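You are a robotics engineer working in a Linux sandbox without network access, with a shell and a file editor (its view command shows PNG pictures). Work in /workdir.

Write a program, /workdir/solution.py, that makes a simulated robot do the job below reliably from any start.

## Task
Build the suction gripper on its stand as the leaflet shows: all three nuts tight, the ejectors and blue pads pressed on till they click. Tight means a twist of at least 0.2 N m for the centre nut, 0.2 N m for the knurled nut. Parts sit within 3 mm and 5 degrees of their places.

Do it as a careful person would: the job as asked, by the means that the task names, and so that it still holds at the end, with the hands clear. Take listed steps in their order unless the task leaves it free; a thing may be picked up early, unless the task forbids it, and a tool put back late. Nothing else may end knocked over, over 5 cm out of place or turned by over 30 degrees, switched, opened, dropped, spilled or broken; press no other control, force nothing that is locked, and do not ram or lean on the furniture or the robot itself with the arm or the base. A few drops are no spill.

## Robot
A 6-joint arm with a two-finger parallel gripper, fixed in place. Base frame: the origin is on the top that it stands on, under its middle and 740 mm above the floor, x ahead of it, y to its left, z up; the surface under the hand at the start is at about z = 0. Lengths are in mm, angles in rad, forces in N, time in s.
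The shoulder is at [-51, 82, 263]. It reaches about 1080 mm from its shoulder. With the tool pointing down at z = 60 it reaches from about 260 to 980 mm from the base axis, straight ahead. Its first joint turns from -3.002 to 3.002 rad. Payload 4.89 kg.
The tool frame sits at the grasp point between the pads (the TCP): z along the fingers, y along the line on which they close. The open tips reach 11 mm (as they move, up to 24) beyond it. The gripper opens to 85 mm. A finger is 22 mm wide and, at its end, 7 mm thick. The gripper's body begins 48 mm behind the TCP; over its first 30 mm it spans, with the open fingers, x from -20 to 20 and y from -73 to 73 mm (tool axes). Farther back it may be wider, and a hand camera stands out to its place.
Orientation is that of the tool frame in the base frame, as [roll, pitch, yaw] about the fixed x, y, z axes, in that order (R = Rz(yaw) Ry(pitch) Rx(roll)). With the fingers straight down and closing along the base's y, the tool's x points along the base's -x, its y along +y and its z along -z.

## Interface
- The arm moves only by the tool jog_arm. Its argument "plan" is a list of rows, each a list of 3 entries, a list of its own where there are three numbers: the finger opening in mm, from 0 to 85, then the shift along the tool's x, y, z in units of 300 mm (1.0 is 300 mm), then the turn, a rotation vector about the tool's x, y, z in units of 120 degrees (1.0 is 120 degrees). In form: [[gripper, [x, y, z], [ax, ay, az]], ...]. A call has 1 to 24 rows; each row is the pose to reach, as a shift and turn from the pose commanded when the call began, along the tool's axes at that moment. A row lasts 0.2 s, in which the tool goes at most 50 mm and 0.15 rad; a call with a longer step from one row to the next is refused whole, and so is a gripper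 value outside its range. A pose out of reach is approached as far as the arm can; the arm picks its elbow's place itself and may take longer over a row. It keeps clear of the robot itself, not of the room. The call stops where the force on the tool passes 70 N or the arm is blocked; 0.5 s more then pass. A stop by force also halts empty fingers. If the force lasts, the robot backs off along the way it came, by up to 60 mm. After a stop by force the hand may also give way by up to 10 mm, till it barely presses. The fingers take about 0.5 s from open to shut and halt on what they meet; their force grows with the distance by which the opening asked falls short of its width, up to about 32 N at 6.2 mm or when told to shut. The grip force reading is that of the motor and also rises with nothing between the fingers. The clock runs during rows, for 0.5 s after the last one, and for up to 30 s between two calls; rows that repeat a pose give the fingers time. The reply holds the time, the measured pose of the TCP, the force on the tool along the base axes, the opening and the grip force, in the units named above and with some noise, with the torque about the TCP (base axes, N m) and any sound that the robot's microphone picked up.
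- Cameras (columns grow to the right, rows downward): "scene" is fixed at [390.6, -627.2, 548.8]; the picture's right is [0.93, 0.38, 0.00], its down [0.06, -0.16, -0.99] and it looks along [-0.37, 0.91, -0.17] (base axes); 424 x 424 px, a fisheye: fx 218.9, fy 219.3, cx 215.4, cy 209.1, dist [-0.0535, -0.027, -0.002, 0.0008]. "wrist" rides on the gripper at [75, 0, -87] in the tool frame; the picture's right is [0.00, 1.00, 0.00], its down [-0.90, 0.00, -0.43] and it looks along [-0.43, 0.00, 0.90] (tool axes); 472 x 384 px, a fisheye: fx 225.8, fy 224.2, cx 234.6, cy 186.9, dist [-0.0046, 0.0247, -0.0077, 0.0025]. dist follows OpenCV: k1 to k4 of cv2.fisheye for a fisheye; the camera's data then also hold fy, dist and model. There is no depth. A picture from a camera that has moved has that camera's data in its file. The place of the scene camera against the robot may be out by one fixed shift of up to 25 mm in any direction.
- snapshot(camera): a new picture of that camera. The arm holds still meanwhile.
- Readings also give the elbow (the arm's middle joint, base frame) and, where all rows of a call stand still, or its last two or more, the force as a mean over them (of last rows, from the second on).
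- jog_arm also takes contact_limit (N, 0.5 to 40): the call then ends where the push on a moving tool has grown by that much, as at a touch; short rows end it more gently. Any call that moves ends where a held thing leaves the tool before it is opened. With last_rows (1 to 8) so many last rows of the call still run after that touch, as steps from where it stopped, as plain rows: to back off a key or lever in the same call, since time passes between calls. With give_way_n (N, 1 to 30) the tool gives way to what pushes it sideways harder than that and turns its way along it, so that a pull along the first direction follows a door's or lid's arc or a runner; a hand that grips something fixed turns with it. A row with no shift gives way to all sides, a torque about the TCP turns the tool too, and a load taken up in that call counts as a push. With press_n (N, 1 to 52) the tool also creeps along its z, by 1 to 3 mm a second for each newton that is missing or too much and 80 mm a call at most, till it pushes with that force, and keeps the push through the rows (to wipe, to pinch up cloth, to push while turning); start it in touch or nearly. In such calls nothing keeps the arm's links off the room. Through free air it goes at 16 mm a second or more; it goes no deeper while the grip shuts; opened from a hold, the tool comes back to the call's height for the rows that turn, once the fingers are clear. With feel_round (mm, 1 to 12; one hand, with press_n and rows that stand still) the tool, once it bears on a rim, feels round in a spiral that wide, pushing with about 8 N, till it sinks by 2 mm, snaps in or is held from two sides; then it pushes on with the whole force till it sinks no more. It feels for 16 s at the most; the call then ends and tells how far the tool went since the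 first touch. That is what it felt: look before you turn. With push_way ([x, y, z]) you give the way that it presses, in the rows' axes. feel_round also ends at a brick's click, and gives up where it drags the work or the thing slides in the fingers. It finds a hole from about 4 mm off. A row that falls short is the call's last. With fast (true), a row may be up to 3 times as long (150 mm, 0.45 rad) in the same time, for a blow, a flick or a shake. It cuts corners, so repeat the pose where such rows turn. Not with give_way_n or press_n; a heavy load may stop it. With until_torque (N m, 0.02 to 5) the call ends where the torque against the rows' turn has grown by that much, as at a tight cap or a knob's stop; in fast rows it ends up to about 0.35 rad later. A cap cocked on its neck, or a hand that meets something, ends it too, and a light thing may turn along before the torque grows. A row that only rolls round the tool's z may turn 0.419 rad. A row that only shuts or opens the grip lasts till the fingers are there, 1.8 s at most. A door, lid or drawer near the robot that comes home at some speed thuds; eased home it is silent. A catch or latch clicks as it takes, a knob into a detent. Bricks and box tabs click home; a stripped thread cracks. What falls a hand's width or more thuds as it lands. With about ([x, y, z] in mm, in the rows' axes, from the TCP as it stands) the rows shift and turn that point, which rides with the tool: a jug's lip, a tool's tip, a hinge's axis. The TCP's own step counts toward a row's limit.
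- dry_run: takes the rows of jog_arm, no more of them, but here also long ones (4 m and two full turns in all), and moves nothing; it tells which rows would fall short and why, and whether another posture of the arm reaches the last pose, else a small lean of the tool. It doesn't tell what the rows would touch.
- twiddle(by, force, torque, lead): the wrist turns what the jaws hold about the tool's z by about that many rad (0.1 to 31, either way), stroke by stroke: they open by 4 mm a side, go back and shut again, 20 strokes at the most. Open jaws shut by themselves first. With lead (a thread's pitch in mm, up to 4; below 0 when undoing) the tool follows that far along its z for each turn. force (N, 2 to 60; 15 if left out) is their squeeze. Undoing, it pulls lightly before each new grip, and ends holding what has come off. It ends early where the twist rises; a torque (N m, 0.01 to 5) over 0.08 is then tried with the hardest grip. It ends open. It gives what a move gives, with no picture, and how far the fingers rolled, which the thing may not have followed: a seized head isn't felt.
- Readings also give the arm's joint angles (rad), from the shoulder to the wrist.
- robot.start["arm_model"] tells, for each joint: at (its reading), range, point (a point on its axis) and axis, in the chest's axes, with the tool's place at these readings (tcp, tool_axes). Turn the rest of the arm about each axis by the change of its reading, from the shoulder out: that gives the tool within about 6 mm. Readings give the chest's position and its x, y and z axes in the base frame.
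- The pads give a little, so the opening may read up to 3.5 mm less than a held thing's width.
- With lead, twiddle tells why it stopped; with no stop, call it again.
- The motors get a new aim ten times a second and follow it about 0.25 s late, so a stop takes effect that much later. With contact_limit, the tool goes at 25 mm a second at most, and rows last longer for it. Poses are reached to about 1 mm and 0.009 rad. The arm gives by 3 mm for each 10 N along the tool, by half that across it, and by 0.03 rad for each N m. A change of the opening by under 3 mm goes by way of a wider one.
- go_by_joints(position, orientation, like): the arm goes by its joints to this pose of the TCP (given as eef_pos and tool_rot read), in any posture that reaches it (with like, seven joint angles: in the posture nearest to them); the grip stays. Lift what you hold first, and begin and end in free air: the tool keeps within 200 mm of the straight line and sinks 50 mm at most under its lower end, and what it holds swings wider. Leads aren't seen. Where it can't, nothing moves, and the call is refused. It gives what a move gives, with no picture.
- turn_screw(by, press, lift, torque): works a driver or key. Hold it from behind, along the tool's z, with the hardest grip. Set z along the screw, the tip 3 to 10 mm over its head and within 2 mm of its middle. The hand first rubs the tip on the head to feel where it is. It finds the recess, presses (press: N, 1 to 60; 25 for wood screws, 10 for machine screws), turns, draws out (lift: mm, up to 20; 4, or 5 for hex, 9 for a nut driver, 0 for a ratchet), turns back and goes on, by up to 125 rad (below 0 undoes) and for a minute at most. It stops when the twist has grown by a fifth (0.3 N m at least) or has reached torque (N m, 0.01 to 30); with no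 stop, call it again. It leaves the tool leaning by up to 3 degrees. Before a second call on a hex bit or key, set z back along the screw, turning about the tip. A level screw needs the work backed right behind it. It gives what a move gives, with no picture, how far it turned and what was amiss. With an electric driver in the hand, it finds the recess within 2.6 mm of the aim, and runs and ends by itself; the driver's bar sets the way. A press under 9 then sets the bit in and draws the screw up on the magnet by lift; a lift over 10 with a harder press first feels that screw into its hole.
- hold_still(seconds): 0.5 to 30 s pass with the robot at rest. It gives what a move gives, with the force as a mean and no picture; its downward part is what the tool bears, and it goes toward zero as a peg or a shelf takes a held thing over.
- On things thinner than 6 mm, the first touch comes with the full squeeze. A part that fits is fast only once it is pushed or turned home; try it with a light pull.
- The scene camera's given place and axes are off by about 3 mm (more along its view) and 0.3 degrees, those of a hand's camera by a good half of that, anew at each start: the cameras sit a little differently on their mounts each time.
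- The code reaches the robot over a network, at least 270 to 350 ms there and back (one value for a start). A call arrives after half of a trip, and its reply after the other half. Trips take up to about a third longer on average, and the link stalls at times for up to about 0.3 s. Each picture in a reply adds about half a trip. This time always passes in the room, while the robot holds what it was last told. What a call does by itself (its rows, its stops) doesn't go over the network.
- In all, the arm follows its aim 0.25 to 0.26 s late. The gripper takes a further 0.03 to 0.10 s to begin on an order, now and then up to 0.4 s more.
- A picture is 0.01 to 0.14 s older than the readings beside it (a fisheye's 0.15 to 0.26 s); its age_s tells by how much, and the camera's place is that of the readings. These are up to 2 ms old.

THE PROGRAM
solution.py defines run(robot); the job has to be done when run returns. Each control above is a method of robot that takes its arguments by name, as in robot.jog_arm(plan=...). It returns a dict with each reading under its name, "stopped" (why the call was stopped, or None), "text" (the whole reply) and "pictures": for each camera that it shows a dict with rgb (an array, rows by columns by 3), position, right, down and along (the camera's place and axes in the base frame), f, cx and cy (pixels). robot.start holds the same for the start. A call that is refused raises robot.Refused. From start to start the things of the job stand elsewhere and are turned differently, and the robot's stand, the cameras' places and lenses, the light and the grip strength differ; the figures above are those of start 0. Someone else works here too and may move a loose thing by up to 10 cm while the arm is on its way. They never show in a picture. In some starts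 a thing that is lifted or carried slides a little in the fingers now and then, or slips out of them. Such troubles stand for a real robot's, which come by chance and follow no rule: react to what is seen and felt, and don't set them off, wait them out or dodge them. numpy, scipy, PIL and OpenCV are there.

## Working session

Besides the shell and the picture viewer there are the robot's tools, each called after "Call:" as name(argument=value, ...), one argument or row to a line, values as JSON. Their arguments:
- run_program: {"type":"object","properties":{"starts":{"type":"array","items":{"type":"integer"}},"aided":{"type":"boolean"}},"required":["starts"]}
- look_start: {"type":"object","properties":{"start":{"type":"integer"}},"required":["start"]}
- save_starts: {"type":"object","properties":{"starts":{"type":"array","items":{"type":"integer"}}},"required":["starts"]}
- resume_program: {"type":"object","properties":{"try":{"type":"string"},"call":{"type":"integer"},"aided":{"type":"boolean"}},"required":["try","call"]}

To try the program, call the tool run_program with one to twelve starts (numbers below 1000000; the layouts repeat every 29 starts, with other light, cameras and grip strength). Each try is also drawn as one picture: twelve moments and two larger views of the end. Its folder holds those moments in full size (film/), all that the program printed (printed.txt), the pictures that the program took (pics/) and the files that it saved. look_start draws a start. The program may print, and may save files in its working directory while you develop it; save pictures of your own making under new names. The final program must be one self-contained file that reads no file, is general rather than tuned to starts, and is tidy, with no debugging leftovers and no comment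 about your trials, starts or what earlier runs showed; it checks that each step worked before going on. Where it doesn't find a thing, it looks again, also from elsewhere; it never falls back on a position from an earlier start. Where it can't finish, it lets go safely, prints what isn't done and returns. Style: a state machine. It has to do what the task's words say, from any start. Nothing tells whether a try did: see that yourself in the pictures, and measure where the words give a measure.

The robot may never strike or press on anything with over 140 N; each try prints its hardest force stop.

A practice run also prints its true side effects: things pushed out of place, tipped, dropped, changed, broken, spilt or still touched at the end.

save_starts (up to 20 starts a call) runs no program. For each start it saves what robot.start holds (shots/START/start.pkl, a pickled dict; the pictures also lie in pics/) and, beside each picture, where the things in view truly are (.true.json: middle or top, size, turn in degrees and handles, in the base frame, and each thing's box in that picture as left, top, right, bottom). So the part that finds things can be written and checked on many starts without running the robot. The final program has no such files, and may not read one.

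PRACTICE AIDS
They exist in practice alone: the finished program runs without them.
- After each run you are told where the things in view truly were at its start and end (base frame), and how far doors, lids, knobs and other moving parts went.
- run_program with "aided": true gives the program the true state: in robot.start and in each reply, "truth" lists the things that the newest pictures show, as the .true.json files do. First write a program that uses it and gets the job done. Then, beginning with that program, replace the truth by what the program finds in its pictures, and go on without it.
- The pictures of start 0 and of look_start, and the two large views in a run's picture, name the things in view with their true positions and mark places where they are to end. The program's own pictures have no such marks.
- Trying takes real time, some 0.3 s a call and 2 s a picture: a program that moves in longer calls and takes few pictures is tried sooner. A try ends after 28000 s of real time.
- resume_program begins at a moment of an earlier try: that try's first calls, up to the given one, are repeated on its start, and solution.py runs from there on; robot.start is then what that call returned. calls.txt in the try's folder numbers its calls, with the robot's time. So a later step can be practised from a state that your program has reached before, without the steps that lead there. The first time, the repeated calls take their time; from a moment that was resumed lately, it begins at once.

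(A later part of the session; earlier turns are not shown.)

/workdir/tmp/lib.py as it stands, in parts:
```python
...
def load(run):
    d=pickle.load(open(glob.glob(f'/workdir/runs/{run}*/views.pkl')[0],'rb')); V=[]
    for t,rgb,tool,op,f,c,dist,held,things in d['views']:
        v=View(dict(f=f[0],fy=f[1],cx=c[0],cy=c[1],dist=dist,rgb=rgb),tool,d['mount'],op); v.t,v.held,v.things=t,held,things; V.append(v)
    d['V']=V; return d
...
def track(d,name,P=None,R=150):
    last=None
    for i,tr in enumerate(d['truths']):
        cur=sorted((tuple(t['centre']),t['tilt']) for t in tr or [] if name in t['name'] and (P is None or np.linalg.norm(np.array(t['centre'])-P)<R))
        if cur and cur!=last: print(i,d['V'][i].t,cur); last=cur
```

```bash
cd /workdir && cat dev/p5_parts.py dev/p4_hand.py; cat dev/dbg.py
```

```text
# ----------------------------------------------------------------- the parts

SIDES = (-1, 1)
TOPPLED, UPSIDE_DOWN = 1.0, 2.2
DOWELS, DECK = 19.0, 86.0
BEAM_STUDS, EJECTOR_SEATS, POSTS = 122.0, 64.0, list(itertools.product((-17.0, 17.0), (-51.0, 51.0)))


def drilled(shape, z):
    shape.ring(z, 4.2, HOLE)
    for s in SIDES:
        shape.ring(z, 3.2, HOLE, s * DOWELS)
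    return shape


def stand_shape():
    shape = Shape([block(70, 55, 0, 10)], [(0, 0, 10, 40, 27), (0, 0, 40, 50, 31), (0, 0, 50, 97, 3.9)]
                  + [(s * DOWELS, 0, 50, 81, 3) for s in SIDES])
    shape.rim(8.5, 69.8, 54.9, DARK, wall=8.5).ring(50, 30.9, LIGHT, wall=10).flank(53, 93, 3.8, ANY)
    for s in SIDES:
        shape.flank(53, 78, 2.9, ANY, s * DOWELS)
        shape.ring(11.5, 4.6, LIGHT, s * 57, -42).ring(11.5, 4.6, LIGHT, s * 57, 42)
    return shape


def beam_shape():
    studs = [(s * BEAM_STUDS, 0, 12, 35, 3.9) for s in SIDES]
    dowels = [(s * BEAM_STUDS + t * DOWELS, 0, 12, 19, 2.9) for s in SIDES for t in SIDES]
    pins = [(s * EJECTOR_SEATS + t * 10, 0, 12, 20, 2.4) for s in SIDES for t in SIDES]
    shape = drilled(Shape([block(150, 20, 0, 12)], studs + dowels + pins).rim(11.8, 150, 20, PALE, wall=11.8), 11.8)
    for x, *_ in pins:
        shape.flank(13, 18, 2.35, GOLD, x).ring(19, 2.2, GOLD, x, wall=7)
    return shape


def plate_shape():
    rods = [(x, y, *piece) for x, y in POSTS
            for piece in ((8, 12, 7.5), (12, 31, 4.8), (31, 33, 5.9), (33, 42, 2.8))]
    shape = drilled(Shape([block(28, 62, 0, 8)], rods).rim(7.8, 28, 62, PALE, wall=7.8), 7.8)
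    for x, y in POSTS:
        shape.ring(32.8, 5.85, GOLD, x, y, wall=2).flank(36, 40, 2.8, GOLD, x, y)
    return shape


def ejector_shape():
    shape = Shape([block(18.8, 8.9, 0, 24)], [(0, 0, 24, 35.5, 6)] + [(s * 13, 0, 24, 29, 4.6) for s in SIDES])
    shape.silhouette(DARK, [0]).ring(35, 6, (1, 0, 0), wall=11).flank(26, 33, 6, (1, 0, 0))
    return shape.ring(29, 4.6, BLUE, -13).ring(29, 4.6, BLUE, 13)


STAND, BEAM, PLATE, EJECTOR = stand_shape(), beam_shape(), plate_shape(), ejector_shape()
ADAPTER = drilled(Shape(rods=[(0, 0, 0.2, 19.8, 27.7)]).silhouette(RED, [0]), 19.8)
NUT_RODS = [(0, 0, 5.2, 14, 13.8), (0, 0, 0, 5.2, 7.8)]
CENTRE_NUT = Shape(rods=NUT_RODS).ring(14, 13.7, ANY).ring(14, 4.2, ANY).flank(6, 13, 13.8, ANY)
CENTRE_NUT.ring(5.2, 13.7, ANY, face=-1).ring(0, 4.2, HOLE, face=-1).ring(0, 7.8, ANY, wall=5.2, face=-1)
KNURLED_NUT = Shape(rods=NUT_RODS).silhouette(DARK, [0, 1])
PAD = Shape(rods=[(0, 0, 0, 9, 6.4), (0, 0, 10.3, 11.3, 9.2), (0, 0, 19.3, 20.2, 10.1), (0, 0, 9, 19.3, 7)])
PAD.silhouette(BLUE, [0, 1, 2])


def tray_shape(half_x, half_y, height, boxes):
    shape = Shape([block(half_x, half_y, 0, height), *boxes]).rim(height, half_x, half_y, DARK, wall=height)
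    for sx, sy in itertools.product(SIDES, SIDES):
        shape.ring(height + 0.7, 2.9, LIGHT, sx * (half_x - 7), sy * (half_y - 7.3))
    return shape


PLATE_RACK = tray_shape(100, 62, 4, [block(87, 4, 4, 16, y=s * 40) for s in SIDES])
BEAM_REST = tray_shape(99.7, 30, 4, [block(4, 26, 4, 16, x=s * 80) for s in SIDES])
PAD_TRAY = tray_shape(109.4, 54.7, 8, [block(2.2, 2.2, 8, 13, x, s * 30) for x in (-78, -26, 26, 78) for s in SIDES])


def lying(height, lift, roll=0.0, pitch=0.0, turns=1, period=2 * PI):
    """Poses of a thing that is rolled and pitched about the point at that height
    on its axis, with this point at lift above the mat, in so many turns."""
    return [level((0, 0, lift), period * i / turns) @ spin(y=pitch) @ spin(x=roll) @ shift(z=-height)
            for i in range(turns)]


@dataclasses.dataclass(eq=False)
class Kind:
    """A sort of thing: how it is found, held and put on."""
    name: str
    shape: Shape
    paint: str                          # it shows as a patch of this paint,
    half: tuple                         # of this half size,
    height: float                       # this high over the mat
    count: int = 1
    usual: tuple = (np.eye(4),)         # poses that it lies in, about
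    odd: tuple = ()                     # the same when it has toppled
    leans: bool = False                 # whether it may lie aslant on other things
    symmetry: int = 2                   # turns in which it is the same; many if it is round
    faces: tuple = ()                   # (turn, width) of each way to close the fingers on its sides
    waist: float = 0.0                  # height of the middle of those faces
    depths: tuple = ()                  # how far the tips may go past the waist, best first
    offsets: tuple = (0,)               # how far off its middle it may be held
    joint: str = "rests"                # rests, screws or snaps
    entry: float = 0.0                  # height over its seat at which it meets the pins

    def holds(self, T):
        """For each way to close the fingers on it as it lies: the frame of the finger tips, and the width."""
        waist, top = self.waist * (0.77 if tilt_of(T) > UPSIDE_DOWN else 1), self.shape.solid.high[2]
        sides = [(spin(z=face) @ shift(z=waist) @ FLIP, width) for face, width in self.faces]
        return sides + [(shift(z=top / 2) @ spin(x=s * PI / 2), top) for s in SIDES if self.odd]

    @property
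    def spread(self):
        return np.array([15, 15, 12, 0.3, 0.3, 0.3] if self.leans else [15, 15, FIXED, FIXED, FIXED, 0.3])


def all_round(width):
    return tuple((i * PI / 12, width) for i in range(24))


def slants(height, table):
    return [T for lift, roll, pitch in table for T in lying(height, lift, roll, pitch)]


STANDS = Kind("stand", STAND, "plain", (70, 55), 12)
TRAYS = [Kind("plate rack", PLATE_RACK, "grey", (100, 62), 5), Kind("pad tray", PAD_TRAY, "grey", (109, 55), 8),
         Kind("beam rest", BEAM_REST, "plain", (100, 30), 5)]
ADAPTERS = Kind("flange adapter", ADAPTER, "red", (27, 27), 19, usual=lying(0, 0, turns=10, period=PI),
                faces=all_round(55.5), waist=10, depths=(6, 2, -3), entry=47)
BEAMS = Kind("cross beam", BEAM, "white", (150, 20), 22, leans=True,
             usual=slants(12, [(12, 0, 0), (28, 0, 0), (25, 0, 0.1), (25, 0, -0.1),
                               (24, 0.3, 0), (24, -0.3, 0), (24, 0.6, 0), (24, -0.6, 0)]),
             faces=((0, 40), (PI, 40)), waist=6, depths=(4, 2.5, 1, -0.5, -2),
             offsets=(0, 10, -10, 20, -20, 32, -32), entry=27)
PLATES = Kind("pad plate", PLATE, "white", (28, 62), 14, count=2, leans=True,
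              usual=slants(8, [(8, 0, 0), (22, 0, 0), (18, 0.2, 0), (18, -0.2, 0), (18, 0, 0.3), (18, 0, -0.3)]),
              faces=((PI / 2, 56), (-PI / 2, 56)), waist=4, depths=(2.5, 1, -0.5),
              offsets=(0, 10, -10, 20, -20, 32, -32, 44, -44), entry=23)
NUT = dict(odd=lying(14, 0, roll=PI) + lying(9.6, 13.8, roll=PI / 2, turns=24), symmetry=12, faces=all_round(27.6),
           waist=9.6, depths=(6.5, 4.5, 2.5, 0.5, -1.5), offsets=(0, 4, -4, 8, -8), joint="screws", entry=15)
CENTRE_NUTS = Kind("centre nut", CENTRE_NUT, "white", (13, 13), 14, **NUT)
KNURLED_NUTS = Kind("knurled nut", KNURLED_NUT, "black", (13, 13), 11, count=2, **NUT)
EJECTORS = Kind("ejector", EJECTOR, "navy", (16, 16), 29, count=2, usual=lying(0, 0, turns=8, period=PI),
                odd=lying(14, 9, roll=PI / 2, turns=30) + lying(14, 19, pitch=PI / 2, turns=24),
                faces=((0, 18), (PI, 18), (PI / 2, 37.6), (-PI / 2, 37.6)), waist=13, depths=(7, 4, 1, -3),
                offsets=(0, 5, -5, 10, -10), joint="snaps", entry=8)
PADS = Kind("pad", PAD, "blue", (10, 10), 20, count=8, symmetry=12,
            odd=lying(20.7, 0, roll=PI) + lying(11.3, 9.3, roll=1.28, turns=18) + lying(11.3, 9.7, roll=1.53, turns=18),
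            faces=all_round(20), waist=15, depths=(9, 6.5, 4, 1.5), offsets=(0, 4, -4, 8, -8), joint="snaps", entry=8)
FINDING_ORDER = [BEAMS, PLATES, *TRAYS, ADAPTERS, PADS, EJECTORS, KNURLED_NUTS, CENTRE_NUTS]


class Seat:
    """The place of one part, on the stand or on a part in an earlier seat."""

    def __init__(self, kind, base, x, y, z):
        self.kind, self.base, self.offset = kind, base, shift(x, y, z)
        self.part, self.done, self.flipped = None, False, False
        self.setbacks = self.moves = self.sweeps = 0

    @property
    def goal(self):
        return self.base.T @ self.offset

    @property
    def T(self):
        return self.goal if self.part is None else self.part.T


def leaflet_order(stand):
    beam = Seat(BEAMS, stand, 0, 0, 70)
    plates = [Seat(PLATES, beam, s * BEAM_STUDS, 0, 12) for s in SIDES]
    return [Seat(ADAPTERS, stand, 0, 0, 50), beam, Seat(CENTRE_NUTS, stand, 0, 0, 82), *plates,
            *[Seat(KNURLED_NUTS, beam, s * BEAM_STUDS, 0, 20) for s in SIDES],
            *[Seat(EJECTORS, beam, s * EJECTOR_SEATS, 0, 12) for s in SIDES],
            *[Seat(PADS, plate, x, y, 34) for plate in plates for x, y in POSTS]]


# -------------------------------------------------------------------- motion

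def between(A, B, step=45.0, angle=0.135):
    """Poses on the straight way from A (left out) to B."""
    way, vector = B[:3, 3] - A[:3, 3], gap(A, B)[3:]
    count = int(max(np.linalg.norm(way) / step, np.linalg.norm(vector) / angle)) + 1
    return [pose(A[:3, 3] + way * f, A[:3, :3] @ turn(vector * f))
            for f in np.arange(1, count + 1) / count]


WOBBLE = [spin(*[angle] * 3) for angle in (0.014, -0.011, 0.008, -0.005, 0.003, -0.0015, 0)]


class Hand:
    """The robot's controls in terms of poses.  T is the measured pose of the tool
    and aim the commanded one; sure tells whether aim is known exactly."""

    def __init__(self, robot):
        self.robot = robot
        self.opening, self.snapped = 85.0, False
        self.note(robot.start, lost=True)
        self.sightings = []
        self.mount = inverse(self.T) @ given_pose(robot.start["pictures"]["wrist"])
        self.first_view = self.view(robot.start["pictures"]["wrist"])

    def note(self, reply, lost=False):
        self.reply = reply
        self.T = pose(reply["eef_pos"], Rotation.from_euler("xyz", reply["tool_rot"]).as_matrix())
        self.force = np.array(reply.get("mean force", reply["wrist_force"]), float)
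        self.width = reply["width"]
        self.listen(reply)
        if lost:
            self.aim, self.sure = self.T, False
        return reply

    def listen(self, reply):
        sounds = [line for line in reply.get("text", "").splitlines() if line.startswith("heard")]
        self.snapped |= any("snap" in sound or "click" in sound for sound in sounds)

    def rows(self, poses):
        steps = [gap(self.aim, T) for T in poses]
        return [[float(self.opening), (s[:3] / 300).tolist(), (s[3:] / (2 * PI / 3)).tolist()]
                for s in steps]

    def follow(self, poses, **options):
        """Goes through the poses; returns why it was stopped, or None."""
        while poses:
            count = 1
            while count < min(24, len(poses)) and np.linalg.norm(gap(self.aim, poses[count])[3:]) < 2.7:
                count += 1
            batch, poses = poses[:count], poses[count:]
            reply = self.robot.jog_arm(plan=self.rows(batch), **options)
            stop = reply["stopped"] or ("out of reach" if "out of reach" in reply["text"] else None)
            self.aim = batch[-1]
            self.note(reply, lost=bool(stop))
            if stop:
                return stop
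        return None

    def line(self, T, step=45.0, **options):
        return self.follow(between(self.aim, T, step), **options)

    def feel(self, T, limit):
        """Goes slowly to T; tells whether it touched something on the way."""
        return self.line(T, 5.0, contact_limit=limit) is not None

    def settle(self, T, tolerance):
        """Goes to T and shakes the joints loose till the tool stands within that tolerance sideways."""
        self.resync()
        poses = between(self.aim, T, 12.0)
        for shaken in range(3):
            stop, off = self.follow(poses), gap(T, self.T)[:2]
            if stop or np.linalg.norm(off) < tolerance:
                return
            poses = [T @ shift(*-0.8 * off * shaken) @ wobble for wobble in WOBBLE]

    def resync(self):
        """Makes the commanded pose known again; the tool has to be in free air."""
        if not self.sure:
            with contextlib.suppress(self.robot.Refused):
                self.swing(self.aim, self.reply["joint angles"])

    def swing(self, T, joints):
        """Goes to T by the joints, in the posture nearest to those."""
        angles = Rotation.from_matrix(T[:3, :3]).as_euler("xyz")
        self.note(self.robot.go_by_joints(position=T[:3, 3].tolist(), orientation=angles.tolist(), like=list(joints)))
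        self.aim, self.sure = T, True

    def press(self, force, rows, **options):
        """Pushes along the tool, giving way sideways or feeling round."""
        options = options or {"give_way_n": 1.5}
        self.note(self.robot.jog_arm(plan=self.rows([self.aim] * rows), press_n=force, **options), lost=True)

    def twiddle(self, by, **options):
        return self.note(self.robot.twiddle(by=by, **options), lost=True)

    def grip(self, opening):
        self.opening = float(np.clip(opening, 0, 85))
        self.follow([self.aim])

    def rest(self, seconds=0.5):
        self.note(self.robot.hold_still(seconds=seconds))

    def view(self, picture):
        """A picture's own data give the pose of its moment, apart from two fixed shifts
        against the readings: one in the tool's axes and one in the base's."""
        given = given_pose(picture)
        self.sightings.append((self.T, given))
        tools, cameras = np.array(self.sightings[:14]).transpose(1, 0, 2, 3)
        terms = np.vstack([np.hstack([T[:3, :3], np.eye(3)]) for T in tools] + [0.1 * np.eye(6)[3:]])
        shifts = np.linalg.lstsq(terms, np.r_[(cameras - tools)[:, :3, 3].ravel(), 0, 0, 0], rcond=None)[0]
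        twist = Rotation.from_matrix(tools[:, :3, :3].transpose(0, 2, 1) @ cameras[:, :3, :3]).mean()
        tool = shift(*-shifts[3:]) @ given @ inverse(pose(shifts[:3], twist.as_matrix()))
        return View(picture, tool, self.mount, self.width)

    def look(self):
        reply = self.robot.snapshot(camera="wrist")
        self.listen(reply)
        return self.view(reply["pictures"]["wrist"])


# ======== development only
import pickle, time as _time
STD=('time_s','eef_pos','tool_rot','wrist_force','mean force','moment','width','grip_force','joint angles','elbow','joints allow a turn about the tool\'s z of','chest position','chest axes')
def run(robot):
    np.set_printoptions(precision=2,suppress=True,linewidth=200)
    J=Job(robot); H=J.hand; out=open('log.txt','w'); views=[]
    def log(*a): print(f"{H.reply['time_s']:7.1f}",*a,file=out,flush=True)
    def G(g): return np.r_[g[:3],np.degrees(g[3:])]
    def wrap_(obj,name,after,before=None):
        f=getattr(obj,name)
        def g(*a,**k):
            b=before(*a,**k) if before else None
            r=f(*a,**k); after(r,b,*a,**k); return r
        g.__name__=name; setattr(obj,name,g)
    def extra(r): return [l[:110] for l in r['text'].splitlines() if l.split(':')[0] not in STD]
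    def noted(r,b,reply,**k):
        e=[l for l in extra(reply) if 'changed by as much' not in l and 'stops so far' not in l]
        if e: log('    reply',e)
    wrap_(H,'note',noted)
    wrap_(H,'look',lambda v,b:(views.append((H.reply['time_s'],v.rgb,v.tool,v.opening,v.focal,v.centre,v.dist,J.held,[(t.kind.name,t.T) for t in J.bench.things()] if hasattr(J,'bench') else [])),log('    look',len(views)-1)))
    J.say=lambda t:(log('SAY',t),None if t.endswith(' is on') or t.startswith('found') or t.startswith('put the') else print(f"{H.reply['time_s']:.0f}",t[:70]))
    truths=[]
    def snap_(camera,f=robot.snapshot):
        r=f(camera=camera); truths.append(r.get('truth')); return r
    robot.snapshot=snap_
    wrap_(J,'plan',lambda r,b,part,aside:log('plan',part.kind.name,part.T[:3,3],'tilt',round(np.degrees(tilt_of(part.T))),'aside',aside,r and ('cost %.1f sq %d flip %d open %d back %d worldlean %d'%(J.grasp.cost,J.grasp.square,J.grasp.flipped,J.grasp.opening,J.grasp.back,np.degrees(PI-tilt_of(part.T@J.grasp.tool))),'tip',at(J.grasp.tool,(0,0,tip_reach(J.grasp.width)))),'cpu %.1f'%(_time.process_time()-b)),lambda *a:_time.process_time())
    wrap_(J,'measure_hold',lambda r,b,**k:log('  hold q %.2f'%r[1],'change',G(gap(inverse(b),inverse(J.held))),'mid',middle_of(J.part.kind,J.held),'w',H.width),lambda **k:J.held)
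    def pressed(r,b,force,rows,**k):
        s=J.seat
        if J.held is not None:
            g=G(gap(s.goal,H.T@J.held)); g[5]=wrap(g[5],360/s.kind.symmetry); T=H.T@J.held
            log('  press',force,k,'off',g[:3],'tilt %.1f yaw %.1f'%(np.degrees(tilt_of(T)),wrap(np.degrees(yaw_of(T)-yaw_of(s.goal)),360/s.kind.symmetry)),'F',s.goal[:3,:3].T@H.force)
        else: log('  press',force,'tool',at(inverse(s.goal),H.T[:3,3]),H.force)
    wrap_(H,'press',pressed)
    wrap_(H,'settle',lambda r,b,T,tol:log('  settle',G(gap(T,H.T)),'%.1f s'%(H.reply['time_s']-b)),lambda *a:H.reply['time_s'])
    wrap_(H,'feel',lambda r,b,T,l:log('  feel touched' if r else '  feel',gap(T,H.T)[:3]))
    wrap_(H,'grip',lambda r,b,o:log('  grip',round(o,1),H.width,H.force) if o==0 else None)
    wrap_(H,'twiddle',lambda r,b,by,**k:log('  twiddle',round(by,1),'tool',at(inverse(J.seat.goal),H.T[:3,3]),'w',H.width))
    wrap_(J,'height_in_seat',lambda r,b:log('  height',r))
    wrap_(J,'measure_built',lambda r,b:log('  built',[(s.kind.name,G(gap(s.goal,s.T))) for s in J.seats if s.kind.leans and s.done]))
    def surveyed(r,b):
        log('mount',H.mount[:3,3],'stand',J.bench.fixtures[0].T[:3,3],np.degrees(yaw_of(J.bench.fixtures[0].T)),[t.kind.name for t in J.bench.fixtures])
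        wrap_(J.bench,'refresh',lambda r,b,part,v:log('  refresh',r,G(gap(b,part.T))),lambda part,v:part.T)
        wrap_(J.bench,'detect',lambda r,b,v:log('  detect',len(v),[(t.kind.name,t.T[:3,3],round(np.degrees(tilt_of(t.T)))) for t in J.bench.loose if t not in b]),lambda v:list(J.bench.loose))
    wrap_(J,'survey',surveyed)
    try: J.run()
    finally:
        log('cpu',_time.process_time())
        pickle.dump(dict(views=views,truths=truths,mount=H.mount,mat=J.bench.mat,leaflet=J.leaflet.T,start={k:v for k,v in robot.start.items() if k!='pictures'}),open('views.pkl','wb'))
```

```bash
cd /workdir && cat dev/p6_find.py; cat tmp/lib.py | head -80
```

```text
# ------------------------------------------------------------ finding things

def ramp(x, low, high):
    return np.clip((x - low) / (high - low), 0, 1)


def paints(colours, mat_colour):
    """How far each colour belongs to each paint, judged against the mat in the same picture."""
    red, green, blue = np.moveaxis(np.log((colours + 6) / (mat_colour + 6)), -1, 0)
    red, blue = red - green, blue - green
    grey = ramp(red, 0.10, 0.22) * ramp(red, 0.6, 0.45) * ramp(blue, -0.08, 0.02) * ramp(blue, 0.45, 0.3)
    return {"red": ramp(red, 0.5, 0.75),
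            "blue": ramp(blue, 0.25, 0.42) * ramp(red, 0.0, -0.12),
            "navy": ramp(blue, 0.25, 0.45) * ramp(red, -0.12, -0.02),
            "plain": grey,
            "white": grey * ramp(green, -0.25, 0.0),
            "grey": grey * ramp(green, 0.05, -0.15),
            "black": ramp(green, -0.55, -0.85) * ramp(red, 0.05, 0.15) * ramp(red, 0.6, 0.45) * ramp(blue, 0.5, 0.35)}


class Chart:
    """The mat from above, in cells, as some views show it."""
    CELL = 2.5

    def __init__(self, mat, views, others):
        self.mat, self.layers = mat, []
        xs, ys = (np.arange(-size / 2, size / 2, self.CELL) for size in (MAT_LENGTH, MAT_DEPTH))
        self.cells = np.stack([*np.meshgrid(xs, ys), np.zeros((len(ys), len(xs)))], -1)
        coarse = at(mat, self.cells[2::4, 2::4] + 15 * UP)
        for view in views:
            sight = view.eye - coarse
            weight = ramp(unit(sight)[..., 2], 0.5, 1.0) ** 2 / (sight ** 2).sum(-1) * 1e5
            near = weight > 0
            weight[near] *= view.sees(coarse[near], others)
            colours = view.colours(coarse[weight > 0] - 15 * UP)
            if is_green(colours).sum() > 30:
                weight = cv2.resize(cv2.erode(weight, np.ones((3, 3))), self.cells.shape[1::-1])
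                self.layers.append((view, weight, np.median(colours[is_green(colours)], axis=0)))

    def painted(self, paint, height):
        total, weights = np.zeros((2, *self.cells.shape[:2]))
        for view, weight, mat_colour in self.layers:
            seen = weight > 0
            colours = view.colours(at(self.mat, self.cells[seen] + height * UP))
            total[seen] += weight[seen] * paints(colours, mat_colour)[paint]
            weights += weight
        return (total / np.maximum(weights, 0.01)).astype(np.float32)

    def patches(self, paint, height, half, count):
        """Poses of the best patches of that paint and half size, as (score, pose)."""
        image = self.painted(paint, height)
        size = int((np.hypot(*half) + 10) / self.CELL)
        offsets = np.mgrid[-size:size + 1, -size:size + 1][::-1].transpose(1, 2, 0) * self.CELL
        yaws = [0.0] if half[0] == half[1] else np.arange(0, PI, min(0.2, 8 / max(half)))
        scores = []
        for yaw in yaws:
            local = np.abs(offsets @ turn((0, 0, yaw))[:2, :2])
            beyond = np.linalg.norm(local, axis=2) - half[0] if len(yaws) == 1 else (local - half).max(2)
            inside, border = beyond < 0, (beyond > 3) & (beyond < 10)
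            kernel = inside / inside.sum() - 0.7 * border / border.sum()
            scores.append(cv2.filter2D(image, -1, kernel.astype(np.float32), borderType=cv2.BORDER_CONSTANT))
        best, turns = np.max(scores, axis=0), np.argmax(scores, axis=0)
        found = []
        for _ in range(count):
            _, score, _, (column, row) = cv2.minMaxLoc(best)
            found.append((score, self.mat @ level(self.cells[row, column], yaws[turns[row, column]])))
            cv2.circle(best, (column, row), int(max(15, 1.2 * min(half)) / self.CELL), -1, -1)
        return found


def best_views(point, views, count):
    seeing = [view for view in views if view.sees(point[None])[0]]
    return sorted(seeing, key=lambda v: np.linalg.norm(v.eye - point) / max(unit(v.eye - point)[2], 0.1))[:count]


def middle_of(kind, T):
    return at(T, kind.waist * UP)


def same_spot(thing, kind, T, distance):
    return thing.kind is kind and np.linalg.norm(middle_of(kind, thing.T) - middle_of(kind, T)) < distance


class Bench:
    """What is known of the bench: its furniture, its fixtures and the parts on it."""

    def __init__(self, mat):
        self.mat = mat
        self.table = Thing(MAT, mat)
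        self.furniture = [Thing(PANEL, mat), Thing(ROBOT_STAND, np.eye(4))]
        self.unknown = [Thing(Shape([block(MAT_LENGTH / 2, MAT_DEPTH / 2, -40, 95)]), mat)]
        self.fixtures, self.loose, self.built = [], [], []
        self.doubts, self.phantoms = [], []

    def things(self, without=()):
        """Everything that lies on the mat."""
        return [t for t in self.fixtures + self.built + self.loose if t not in without]

    def obstacles(self, without=()):
        return [self.table] + self.unknown + self.things(without) + self.furniture

    def around(self, T, kind, without=()):
        """What may hide a thing of this kind there."""
        return blockers(t for t in self.things(without) if t in self.built
                        or apart(t.T, T) < t.shape.solid.radius + kind.shape.solid.radius + 70)

    def missing(self, kind):
        return kind.count - sum(t.kind is kind for t in self.things())

    def floor(self, point):
        """The height of what lies under this point: the mat, a fixture's plate or a built part."""
        heights = [0.0]
        for thing in self.fixtures + [t for t in self.built if t.kind.leans or t.kind is ADAPTERS]:
            half, local = thing.shape.solid.half[0], at(inverse(thing.T), point)
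            if (np.abs(local[:2]) < half[:2]).all() and local[2] > -15:
                heights.append(thing.T[2, 3] + 2 * half[2])
        return max(heights)

    def identify(self, kind, seed, views, without=()):
        """The pose in which a thing of this kind best fits the views near the seed, and how well."""
        others = self.around(seed, kind, without)
        distance = np.linalg.norm(views[0].eye - seed[:3, 3])
        reach = np.clip(0.3 * max(kind.half), 4, 9) * views[0].focal[0] / distance
        reaches = (1.3 * reach + 1, 0.7 * reach + 1, 2.5, 1.5)
        floor = self.floor(seed[:3, 3]) if max(kind.half) < 30 else DECK * (seed[2, 3] > DECK / 2)
        seed = level((*seed[:2, 3], floor), yaw_of(seed))
        best = (seed, 0.0)
        for guesses, handicap in (((seed @ guess for guess in kind.usual), 0.0),
                                  (self.toppled(kind, seed, views, others), 0.04)):
            while best[1] < 0.93 and (guess := next(guesses, None)) is not None:
                T, score = fit(kind.shape, guess, views, others, kind.spread, reaches)
                best = max(best, (T, score - handicap), key=lambda pair: pair[1])
        if kind is BEAMS:
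            again = [fit(BEAM, best[0] @ shift(x=s * DOWELS), views, others, kind.spread, reaches[1:]) for s in SIDES]
        elif kind.faces and not kind.leans and best[1] < 0.7:
            T, score = fit(kind.shape, best[0], views, others, (6, 6, 6, 0.1, 0.1, 0.2), reaches)
            again = [(T, score - 0.12)]
        else:
            again = []
        return max([best] + again, key=lambda pair: pair[1])

    def toppled(self, kind, seed, views, others):
        """The few toppled poses near the seed whose outlines meet most edges."""
        for view in views[:2]:
            guesses, reach = [], 16 * view.focal[0] / np.linalg.norm(view.eye - seed[:3, 3])
            for T in (seed @ odd for odd in kind.odd):
                share, pixels = Outline(kind.shape, T, view, others).best_shift(reach)
                middle = middle_of(kind, T)
                moved = view.on_plane(view.project(middle) + pixels, middle[2])
                rise = self.floor(moved) - seed[2, 3]
                guesses.append((-share, len(guesses), shift(*moved - middle + rise * UP) @ T))
            yield from (T for _, _, T in sorted(guesses)[:4])

    def overlaps(self, kind, T):
        points = at(T, kind.shape.skin)
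        return any(t.room(points) < -3.5 or same_spot(t, kind, T, 17) for t in self.things() + self.furniture) \
            or (kind in TRAYS and any(apart(t.T, T) < 80 for t in self.fixtures))

    def detect(self, views):
        """Adds what the views show of the things that are still missing, on the mat or on the assembly."""
        self.scan(Chart(self.mat, views, blockers(self.furniture + [t for t in self.built if t.kind.leans])), views)
        if any(t.kind.leans for t in self.built):
            self.scan(Chart(shift(z=DECK) @ self.mat, views, blockers(self.furniture)), views)

    def scan(self, chart, views):
        for kind in FINDING_ORDER:
            patches = chart.patches(kind.paint, kind.height, kind.half, kind.count + 12) if self.missing(kind) else []
            doubts = []
            for patch, seed in patches:
                top = seed[:3, 3] + kind.height * UP
                taken = kind.faces and any(t.room(top[None] - 5 * UP) < 3 for t in self.loose if t.kind is not BEAMS)
                seeing, afloat = best_views(top, views, 3), self.floor(top) < seed[2, 3] - 15
                if patch < (0.08 if kind is EJECTORS else 0.3) or taken or afloat or not seeing or not self.missing(kind):
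                    continue
                T, score = self.identify(kind, seed, seeing)
                if score > 0.48 and not self.overlaps(kind, T) and not any(same_spot(t, kind, T, 10) for t in self.phantoms):
                    if score > (0.82 if kind.odd else 0.72):
                        self.add(Thing(kind.shape, T, kind, seeing))
                    else:
                        doubts.append((score, Thing(kind.shape, T, kind, seeing)))
            doubts = [thing for _, thing in sorted(doubts, key=lambda pair: -pair[0])]
            if kind not in TRAYS:
                self.doubts += doubts[:self.missing(kind) + 2]
            elif doubts and self.missing(kind):
                self.add(doubts[0])

    def add(self, thing):
        (self.fixtures if thing.kind in TRAYS else self.loose).append(thing)

    def open_doubts(self):
        """The doubtful sightings that may still be of a missing part."""
        self.doubts = [d for d in self.doubts if self.missing(d.kind) and not self.overlaps(d.kind, d.T)
                       and not any(same_spot(t, d.kind, d.T, 10) for t in self.phantoms)]
        return self.doubts

    def confirm(self, part, views, lenience):
        """Takes a doubtful sighting for a part if closer views bear it out."""
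        kind, views = part.kind, views or part.views
        T, score = self.identify(kind, level(middle_of(kind, part.T), yaw_of(part.T)), views)
        if score + lenience > (0.66 if kind.joint == "screws" else 0.52) and not self.overlaps(kind, T):
            self.add(Thing(part.shape, T, kind, views))
        else:
            self.phantoms.append(part)

    def refresh(self, part, view):
        """Measures a loose part again; tells whether it is still there."""
        kind, others = part.kind, self.around(part.T, part.kind, [part])
        play = (4, 4, 1, 0.02, 0.02, 0.15) if kind.leans else (4, 4, FIXED, FIXED, FIXED, 0.15)
        T, score = fit(kind.shape, part.T, [view], others, play, (6, 4, 2, 1.5))
        if score < 0.93 and not kind.leans:
            seed = level(middle_of(kind, part.T), yaw_of(part.T))
            other, better = self.identify(kind, seed, [view], [part])
            T, score = (other, better) if better > score + 0.05 else (T, score)
        if score < 0.5:
            return False
        part.views = [view] + (part.views[:3] if apart(T, part.T) < 2.5 else [])
        part.T = fit(kind.shape, T, part.views, others, kind.spread, (2, 1.5))[0] if kind.leans else T
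        return True
import sys,pickle,glob,os,json
exec(''.join(open(f).read() for f in sorted(glob.glob('/workdir/dev/p[1-8]_*.py'))))
np.set_printoptions(precision=2,suppress=True,linewidth=170)
_a=np.arctan2(0.431,0.9023); NOM=pose([75,0,-87.25],np.array([[0,1,0],[-np.cos(_a),0,-np.sin(_a)],[-np.sin(_a),0,np.cos(_a)]]).T)
RUNS=sorted([r.split('/')[-2] for r in glob.glob('/workdir/runs/01[012]*/survey.pkl')],key=lambda s:int(s.split('start')[1]))
def draw(view,items,S=4,half=(70,60),centre=None,others=()):
    c=view.project(items[0][1][:3,3] if centre is None else np.array(centre,float)); x0=int(c[0]-half[0]); y0=int(c[1]-half[1])
    M=np.array([[S,0,-(x0-0.5)*S-0.5],[0,S,-(y0-0.5)*S-0.5]],float)
    im=cv2.warpAffine(view.rgb[:,:,::-1].copy(),M,(int(2*half[0]*S),int(2*half[1]*S)),flags=cv2.INTER_CUBIC)
    for shape,T in items:
        o=Outline(shape,T,view,others).search(1.5); m=o.misses(T) if len(o.points) else []
        for p,w,e in zip(o.pixels,o.weights,m):
            q=M@[p[0],p[1],1]
            cv2.circle(im,(int(q[0]*16),int(q[1]*16)),18,(0,255,255) if (w>0.25 and abs(e)<0.8) else (255,0,255),-1,cv2.LINE_AA,4)
    return im
def grid(ims,n,out='/workdir/tmp/a.png'):
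    ims=list(ims)
    while len(ims)%n: ims.append(np.zeros_like(ims[0]))
    cv2.imwrite(out,np.vstack([np.hstack(ims[i:i+n]) for i in range(0,len(ims),n)]))
def survey(run):
    d=pickle.load(open(f'/workdir/runs/{run}/survey.pkl','rb'))
    d['views']=[View(pic,given_pose(pic)@inverse(NOM),NOM,w) for tag,pic,tool,w in d['log']]; return d
def tri(obs):
    A=np.zeros((3,3));b=np.zeros(3)
    for v,uv in obs:
        d=v.rays(uv); M=np.eye(3)-np.outer(d,d); A+=M; b+=M@v.eye
    P=np.linalg.solve(A,b)
    return P,[round(float(np.linalg.norm(v.project(P)-uv)),1) for v,uv in obs]
def ortho(v,T,w,h,res,z=0):
    xs=np.arange(-w/2,w/2+1e-6,res); ys=-np.arange(-h/2,h/2+1e-6,res)
    P=at(T,np.stack([*np.meshgrid(xs,ys),np.full((len(ys),len(xs)),z)],-1))
    return v.colours(P)[:,:,::-1].astype(np.uint8).copy()
KIND={k.name:k for k in FINDING_ORDER+[STANDS]}
def load(run):
    d=pickle.load(open(glob.glob(f'/workdir/runs/{run}*/views.pkl')[0],'rb')); V=[]
    for t,rgb,tool,op,f,c,dist,held,things in d['views']:
        v=View(dict(f=f[0],fy=f[1],cx=c[0],cy=c[1],dist=dist,rgb=rgb),tool,d['mount'],op); v.t,v.held,v.things=t,held,things; V.append(v)
    d['V']=V; return d
def label(im,t): cv2.putText(im,str(t),(4,16),0,0.55,(0,0,255),2); return im
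def raw(v,P,S=4,half=(50,45)): return draw(v,[],S,half,P)
def bench_at(d,i,drop=None):
    b=Bench(d['mat']); b.unknown=[]; b.furniture.append(Thing(LEAFLET,d['leaflet']))
    st=[T for n,T in d['V'][i].things if n=='stand'][0]
    for n,T in d['V'][i].things:
        k=KIND[n]
        if drop is not None and np.linalg.norm(T[:3,3]-drop)<25 and k.faces: continue
        (b.fixtures if not k.faces else b.built if T[2,3]>45 and np.linalg.norm(at(inverse(st),T[:3,3])[:2]/(160,70))<1.3 else b.loose).append(Thing(k.shape,T,k))
    return b
def track(d,name,P=None,R=150):
    last=None
    for i,tr in enumerate(d['truths']):
        cur=sorted((tuple(t['centre']),t['tilt']) for t in tr or [] if name in t['name'] and (P is None or np.linalg.norm(np.array(t['centre'])-P)<R))
        if cur and cur!=last: print(i,d['V'][i].t,cur); last=cur
```

```bash
cd /workdir && grep -n "SAY" runs/022_start11/log.txt | cut -c1-120 | tail -22; grep -n "plan pad " runs/022_start11/log.txt | cut -c1-200 | tail -14
```

```text
59:  207.4 SAY put the knurled nut aside
74:  231.7 SAY put the knurled nut aside
89:  259.2 SAY put the pad aside
110:  299.2 SAY the flange adapter is on
128:  335.6 SAY the cross beam is on
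166:  581.1 SAY the centre nut is on
183:  612.1 SAY the pad plate is on
200:  646.6 SAY the pad plate is on
238:  876.6 SAY the knurled nut is on
276: 1108.5 SAY the knurled nut is on
300: 1150.6 SAY the ejector is on
315: 1178.8 SAY put the ejector aside
334: 1209.0 SAY the ejector is on
354: 1244.6 SAY the pad is on
376: 1284.9 SAY the pad is on
395: 1316.8 SAY the pad is on
414: 1350.7 SAY the pad is on
433: 1382.8 SAY the pad is on
452: 1412.3 SAY the pad is on
471: 1442.9 SAY the pad is on
486: 1467.4 SAY put the pad aside
505: 1496.3 SAY the pad is on
30:  156.9 plan pad [248.69 618.24   0.  ] tilt 0 aside True ('cost 0.0 sq 0 flip 0 open 32 back 48 worldlean 0', 'tip', array([0., 0., 6.])) cpu 1.3
75:  231.7 plan pad [303.13 631.36   6.06] tilt 73 aside True ('cost 4.5 sq 0 flip 0 open 32 back 48 worldlean 9', 'tip', array([-0.  , -5.82, 12.11])) cpu 0.8
167:  581.1 plan pad plate [401.85 221.84  -0.62] tilt 1 aside False ('cost 1.0 sq 1 flip 0 open 68 back 48 worldlean 1', 'tip', array([-0., -0.,  3.])) cpu 0.1
184:  612.1 plan pad plate [429.71  87.75  -1.44] tilt 0 aside False ('cost 0.9 sq 1 flip 0 open 68 back 48 worldlean 0', 'tip', array([-0., -0.,  3.])) cpu 0.3
335: 1209.0 plan pad [160.4  582.33   0.19] tilt 0 aside False ('cost 0.0 sq 1 flip 0 open 32 back 60 worldlean 0', 'tip', array([0., 0., 6.])) cpu 1.3
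355: 1244.6 plan pad [161.38 641.62   0.19] tilt 0 aside False ('cost 0.0 sq 1 flip 0 open 32 back 60 worldlean 0', 'tip', array([-0., -0.,  6.])) cpu 0.3
377: 1284.9 plan pad [509.42 570.43  -0.  ] tilt 0 aside False ('cost 0.0 sq 1 flip 0 open 32 back 48 worldlean 0', 'tip', array([0., 0., 6.])) cpu 0.3
396: 1316.8 plan pad [155.08 725.05   0.  ] tilt 0 aside False ('cost 0.0 sq 1 flip 0 open 32 back 48 worldlean 0', 'tip', array([0., 0., 6.])) cpu 0.3
415: 1350.7 plan pad [425.2  697.21  -0.  ] tilt 0 aside False ('cost 0.0 sq 1 flip 0 open 32 back 48 worldlean 0', 'tip', array([0., 0., 6.])) cpu 0.3
434: 1382.8 plan pad [417.39 750.    -0.  ] tilt 0 aside False ('cost 0.0 sq 1 flip 0 open 32 back 48 worldlean 0', 'tip', array([0., 0., 6.])) cpu 0.6
453: 1412.3 plan pad [387.83 854.02  -0.  ] tilt 0 aside False ('cost 0.0 sq 1 flip 0 open 32 back 48 worldlean 0', 'tip', array([0., 0., 6.])) cpu 0.3
472: 1442.9 plan pad [383.57 958.97  -0.  ] tilt 0 aside False ('cost 4.4 sq 0 flip 0 open 32 back 48 worldlean 29', 'tip', array([ 2.75, -1.59,  9.33])) cpu 1.0
487: 1467.4 plan pad [362.07 721.52   0.19] tilt 0 aside False ('cost 0.0 sq 1 flip 0 open 32 back 48 worldlean 0', 'tip', array([-0.,  0.,  6.])) cpu 0.3
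```

```bash
cd /workdir && sed -n 335,510p runs/022_start11/log.txt | cut -c1-190 | grep -v "look\|settle" | head -130; ls runs/022_start11 | head -20
```

```text
 1209.0 plan pad [160.4  582.33   0.19] tilt 0 aside False ('cost 0.0 sq 1 flip 0 open 32 back 60 worldlean 0', 'tip', array([0., 0., 6.])) cpu 1.3
 1214.1   refresh True [ 0.15 -0.07 -0.   -0.   -0.    0.  ]
 1220.1   feel [-0.06  0.17 -0.17]
 1221.8   grip 0 20.0 [ 0.36 -0.24  0.17]
 1221.8   hold q 0.79 change [-0.07  0.32  0.    0.    0.   -0.  ] mid [ 0.13 -0.32 15.31] w 20.0
 1225.8   feel [ 0.36  0.44 -0.67]
 1229.6   hold q 0.63 change [ 0.    0.34 -0.36 -0.    0.   -0.  ] mid [ 0.13 -0.67 15.67] w 20.0
 1235.8   press 6 {} off [-0.23 -0.08  6.08] tilt 0.1 yaw 0.0 F [-0.98  0.73  2.36]
 1237.8   press 6 {} off [-0.36 -0.22  4.98] tilt 0.1 yaw 0.0 F [-1.03  1.    4.64]
 1239.9     reply ['heard: snap']
 1239.9   press 18 {} off [-0.42 -0.19  0.18] tilt 0.1 yaw 0.0 F [-1.17  1.21 13.56]
 1241.2   press 2 {} off [-0.45 -0.08  0.28] tilt 0.3 yaw 0.0 F [ 1.39 -2.36  4.26]
 1244.6   height -0.9628767612267097
 1244.6 SAY the pad is on
 1244.6 plan pad [161.38 641.62   0.19] tilt 0 aside False ('cost 0.0 sq 1 flip 0 open 32 back 60 worldlean 0', 'tip', array([-0., -0.,  6.])) cpu 0.3
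 1249.4   refresh True [ 0.3   1.23  0.    0.   -0.   -0.  ]
 1257.3   feel [-0.43  0.32  0.73]
 1258.6   grip 0 20.0 [ 0.03 -0.55 -0.02]
 1258.6   hold q 0.00 change [0. 0. 0. 0. 0. 0.] mid [ 0.43  0.   14.41] w 20.0
 1262.2   feel [ 0.7  -0.7  -0.57]
 1266.4   hold q 0.55 change [ 0.74 -0.05 -2.53 -0.15  3.45  0.45] mid [-1.33  0.01 16.9 ] w 20.0
 1270.9   press 6 {} off [-0.53  1.13  5.4 ] tilt 0.1 yaw -0.0 F [-0.02  0.57  2.05]
 1273.0   press 18 {} off [-0.27  0.77  5.01] tilt 0.4 yaw -0.0 F [-1.31  1.18 16.58]
 1275.2   press 26 {} off [-3.5  3.6 -5.5] tilt 0.3 yaw -0.0 F [-1.59  1.39 16.52]
 1277.4   press 34 {} off [ -4.68   4.97 -22.51] tilt 0.3 yaw -0.2 F [-0.59  0.22 18.41]
 1279.1   press 1 {} off [ -4.84   5.13 -22.11] tilt 0.2 yaw -0.0 F [ 1.95 -2.56  4.15]
 1280.6   feel touched [-0.63 -0.02  5.47]
 1282.0   press 2 {} off [ -4.6    4.97 -21.61] tilt 0.2 yaw -0.0 F [ 0.93 -1.04  2.47]
 1284.9   height -2.6666179481985637
 1284.9 SAY the pad is on
 1284.9 plan pad [509.42 570.43  -0.  ] tilt 0 aside False ('cost 0.0 sq 1 flip 0 open 32 back 48 worldlean 0', 'tip', array([0., 0., 6.])) cpu 0.3
 1289.5   refresh True [-0.09  0.03 -0.    0.   -0.    0.  ]
 1295.1   feel [-0.12  0.66 -0.16]
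 1296.4   grip 0 19.4 [0.21 0.22 0.09]
 1296.4   hold q 0.51 change [ 0.45  0.02 -0.    0.    0.   -0.  ] mid [-0.33 -0.02 15.3 ] w 19.4
 1299.0   feel [-0.05  0.31  0.04]
 1301.3   hold q 0.50 change [-0.   -0.18  0.09  0.    0.   -0.  ] mid [-0.33  0.16 15.21] w 19.4
 1310.0   press 6 {} off [ 0.01 -0.1   5.38] tilt 0.0 yaw -0.2 F [ 0.3  -0.01  2.2 ]
 1312.2     reply ['heard: snap']
 1312.2   press 18 {} off [ 0.52  0.09 -0.52] tilt 0.2 yaw -0.1 F [-0.71  1.96 12.02]
 1313.5   press 2 {} off [ 0.5   0.13 -0.52] tilt 0.3 yaw -0.1 F [ 1.86 -1.97  4.76]
 1316.8   height -0.037962622064526386
 1316.8 SAY the pad is on
 1316.8 plan pad [155.08 725.05   0.  ] tilt 0 aside False ('cost 0.0 sq 1 flip 0 open 32 back 48 worldlean 0', 'tip', array([0., 0., 6.])) cpu 0.3
 1321.8   refresh True [ 0.13 -0.39  0.   -0.    0.    0.  ]
 1327.3   feel [ 0.21 -0.29  0.14]
 1328.7   grip 0 19.9 [-0.15  0.01  0.1 ]
 1328.7   hold q 0.66 change [ 0.4   0.33  0.   -0.   -0.    0.  ] mid [-0.61 -0.33 15.  ] w 19.9
 1331.3   feel [0.35 0.6  0.24]
 1335.7   hold q 0.76 change [-0.    0.18 -0.17  0.   -0.    0.  ] mid [-0.61 -0.51 15.17] w 19.9
 1344.2   press 6 {} off [0.16 0.08 5.02] tilt 0.0 yaw -0.1 F [ 0.33 -1.38  1.46]
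 1346.3     reply ['heard: snap']
 1346.3   press 18 {} off [ 0.67 -0.33 -1.18] tilt 0.0 yaw -0.1 F [-0.88 -0.06 12.21]
 1347.7   press 2 {} off [ 0.67 -0.33 -1.18] tilt 0.0 yaw -0.1 F [ 0.68 -1.71  5.28]
 1350.7   height 1.0080942191439703
 1350.7 SAY the pad is on
 1350.7 plan pad [425.2  697.21  -0.  ] tilt 0 aside False ('cost 0.0 sq 1 flip 0 open 32 back 48 worldlean 0', 'tip', array([0., 0., 6.])) cpu 0.3
 1355.5   refresh True [-0.04 -0.53 -0.   -0.    0.    0.  ]
 1361.3   feel [ 0.03  0.13 -0.96]
 1362.7   grip 0 20.1 [-0.1   0.43  0.02]
 1362.7   hold q 0.83 change [ 1.88  0.61  0.   -0.   -0.    0.  ] mid [-1.91 -0.61 16.1 ] w 20.1
 1365.2   feel [ 0.21 -0.55 -0.26]
 1367.9   hold q 0.80 change [ 0.    0.22 -0.28 -0.    0.   -0.  ] mid [-1.91 -0.83 16.38] w 19.5
 1376.3   press 6 {} off [0.35 0.02 4.33] tilt 0.2 yaw 0.2 F [ 0.54 -0.13  1.96]
 1378.4     reply ['heard: snap']
 1378.4   press 18 {} off [ 1.02 -0.75 -1.86] tilt 0.4 yaw 0.3 F [-0.78 -0.05 12.5 ]
 1379.7   press 2 {} off [ 0.97 -0.82 -1.76] tilt 0.3 yaw 0.2 F [ 1.54 -0.8   5.73]
 1382.8   height -0.9042091489438917
 1382.8 SAY the pad is on
 1382.8 plan pad [417.39 750.    -0.  ] tilt 0 aside False ('cost 0.0 sq 1 flip 0 open 32 back 48 worldlean 0', 'tip', array([0., 0., 6.])) cpu 0.6
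 1386.1   refresh True [-0.   -0.59 -0.   -0.   -0.    0.  ]
 1391.8   feel [-0.38  0.55 -0.06]
 1393.1   grip 0 19.9 [-0.34 -0.52  0.79]
 1393.1   hold q 0.88 change [ 0.17  0.38  0.   -0.    0.   -0.  ] mid [ 0.21 -0.38 15.2 ] w 19.9
 1395.7   feel [-0.02  0.57 -0.66]
 1398.8   hold q 0.76 change [ 0.89 -0.06 -2.5   0.09  2.07 -0.36] mid [-1.31 -0.29 17.67] w 19.9
 1405.4   press 6 {} off [0.27 0.19 5.84] tilt 0.2 yaw 0.1 F [-0.96  0.35  3.45]
 1407.6     reply ['heard: snap']
 1407.6   press 18 {} off [ 1.09 -0.4  -2.06] tilt 0.4 yaw 0.1 F [ 1.11 -0.   11.15]
 1408.9   press 2 {} off [ 1.13 -0.44 -1.96] tilt 0.3 yaw -0.0 F [ 1.66 -1.64  5.69]
 1412.3   height -1.9518819387864852
 1412.3 SAY the pad is on
 1412.3 plan pad [387.83 854.02  -0.  ] tilt 0 aside False ('cost 0.0 sq 1 flip 0 open 32 back 48 worldlean 0', 'tip', array([0., 0., 6.])) cpu 0.3
 1416.0   refresh True [-0.58 -0.35 -0.    0.   -0.    0.  ]
 1421.8   feel [-0.5  -0.32 -0.26]
 1423.1   grip 0 20.1 [-0.02 -0.07 -0.02]
 1423.1   hold q 0.88 change [1.16 0.23 0.   0.   0.   0.  ] mid [-0.66 -0.23 15.4 ] w 20.1
 1425.6   feel [-0.32 -0.42 -0.06]
 1428.1   hold q 0.75 change [ 0.   0.  -0.2 -0.   0.  -0. ] mid [-0.66 -0.23 15.6 ] w 19.6
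 1436.5   press 6 {} off [0.21 0.13 4.73] tilt 0.1 yaw -0.0 F [-0.53  0.06  2.06]
 1438.7     reply ['heard: snap']
 1438.7   press 18 {} off [ 0.71 -0.29 -1.17] tilt 0.4 yaw -0.0 F [-1.6   0.15 12.73]
 1440.0   press 2 {} off [ 0.69 -0.28 -1.17] tilt 0.3 yaw -0.0 F [ 1.24 -1.96  5.88]
 1442.9   height -0.9230224680239161
 1442.9 SAY the pad is on
 1442.9 plan pad [383.57 958.97  -0.  ] tilt 0 aside False ('cost 4.4 sq 0 flip 0 open 32 back 48 worldlean 29', 'tip', array([ 2.75, -1.59,  9.33])) cpu 1.0
 1447.2   refresh True [-0.16 -0.73 -0.    0.    0.   -0.  ]
 1452.9   feel [-0.2   0.55 -0.7 ]
 1454.2   grip 0 19.8 [ 0.17 -0.12  0.21]
 1454.2   hold q 0.86 change [ 0.55  0.38 -0.   -0.    0.    0.47] mid [-0.35 -0.38 18.34] w 19.8
 1456.7   feel [ 0.05  0.45 -0.61]
 1460.2   hold q 0.79 change [ 0.   -0.23  0.39  0.    0.   -0.59] mid [-0.35 -0.15 17.94] w 19.8
 1464.3   feel touched [-2.61  0.5  -4.52]
 1467.4   refresh True [ 0.37 -0.69 -0.    0.    0.   -0.01]
 1467.4 SAY put the pad aside
 1467.4 plan pad [362.07 721.52   0.19] tilt 0 aside False ('cost 0.0 sq 1 flip 0 open 32 back 48 worldlean 0', 'tip', array([-0.,  0.,  6.])) cpu 0.3
 1471.8   refresh True [-0.81  0.69 -0.   -0.   -0.    0.  ]
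 1477.2   feel [ 0.2   0.02 -0.07]
 1478.6   grip 0 19.9 [0.17 0.01 0.28]
 1478.6   hold q 0.70 change [-0.06 -0.02 -0.    0.    0.   -0.  ] mid [-0.14  0.02 15.21] w 19.9
 1481.1   feel [-0.6  -0.05 -0.67]
 1483.7   hold q 0.75 change [ 0.    0.23 -0.12  0.    0.   -0.  ] mid [-0.14 -0.2  15.32] w 19.9
 1489.8   press 6 {} off [-0.03 -0.01  5.74] tilt 0.2 yaw -0.2 F [-0.21 -0.5   2.53]
 1491.9     reply ['heard: snap']
 1491.9   press 18 {} off [ 0.37 -0.13 -0.16] tilt 0.4 yaw -0.0 F [-2.05  0.8  13.04]
 1493.2   press 2 {} off [ 0.32 -0.05 -0.06] tilt 0.3 yaw -0.0 F [1.9  0.23 5.32]
 1496.3   height 0.9728880819336183
 1496.3 SAY the pad is on
 1501.1 cpu 98.626207295
calls.txt
film
film.png
log.txt
pics
printed.txt
solution.py
views.pkl
```

```bash
cd /workdir && sed -n 75,90p runs/022_start11/log.txt | cut -c1-190; sed -n 355,376p runs/022_start11/log.txt | grep look; cat > tmp/t1.py <<'E'
exec(open('/workdir/tmp/lib.py').read())
d=load('022_start11'); V=d['V']
track(d,'pad',np.array([230,635,10]),85)
for i,v in enumerate(V):
    if 230<v.t<262 or 1245<v.t<1286: print(i,v.t)
E
OMP_NUM_THREADS=1 python3 tmp/t1.py | cut -c1-250 | head -50
```

```text
  231.7 plan pad [303.13 631.36   6.06] tilt 73 aside True ('cost 4.5 sq 0 flip 0 open 32 back 48 worldlean 9', 'tip', array([-0.  , -5.82, 12.11])) cpu 0.8
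  237.0     look 39
  237.0   refresh True [-0.09  0.13 -0.43 -0.   -0.4  -0.12]
  239.8   settle [-0.32  0.33  0.73  0.2  -0.06 -0.05] 2.8 s
  242.5   feel [-0.39 -0.65 -0.7 ]
  243.8   grip 0 19.8 [ 0.16 -0.07 -0.04]
  243.8     look 40
  243.8   hold q 0.00 change [0. 0. 0. 0. 0. 0.] mid [ 0.39  0.   18.34] w 19.8
  246.2   feel [-0.47  0.12  0.13]
  251.8     look 41
  251.8   hold q 0.48 change [ 0.    0.22  0.28 -0.   -0.   -0.02] mid [ 0.39 -0.22 18.06] w 19.8
  256.1   feel touched [ 3.88 -0.59 -2.37]
  259.2     look 42
  259.2   refresh True [ 0.15 -0.18 -0.   -0.    0.   -0.  ]
  259.2 SAY put the pad aside
  259.2 plan flange adapter [456.85 274.08   0.  ] tilt 0 aside False ('cost 0.0 sq 1 flip 0 open 68 back 48 worldlean 0', 'tip', array([-0., -0.,  4.])) cpu 0.2
 1249.4     look 104
 1258.6     look 105
 1266.4     look 106
 1284.9     look 107
0 3.5 [((248.0, 619.0, 10.0), 0), ((294.0, 629.0, 9.0), 72)]
28 170.7 [((249.0, 619.0, 11.0), 1), ((294.0, 629.0, 9.0), 72)]
29 175.2 [((294.0, 629.0, 9.0), 72)]
40 243.8 [((295.0, 628.0, 10.0), 76)]
41 251.8 [((161.0, 642.0, 51.0), 3)]
42 259.2 [((162.0, 642.0, 10.0), 0)]
105 1258.6 [((163.0, 642.0, 11.0), 0)]
38 231.7
39 237.0
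40 243.8
41 251.8
42 259.2
104 1249.4
105 1258.6
106 1266.4
107 1284.9
```

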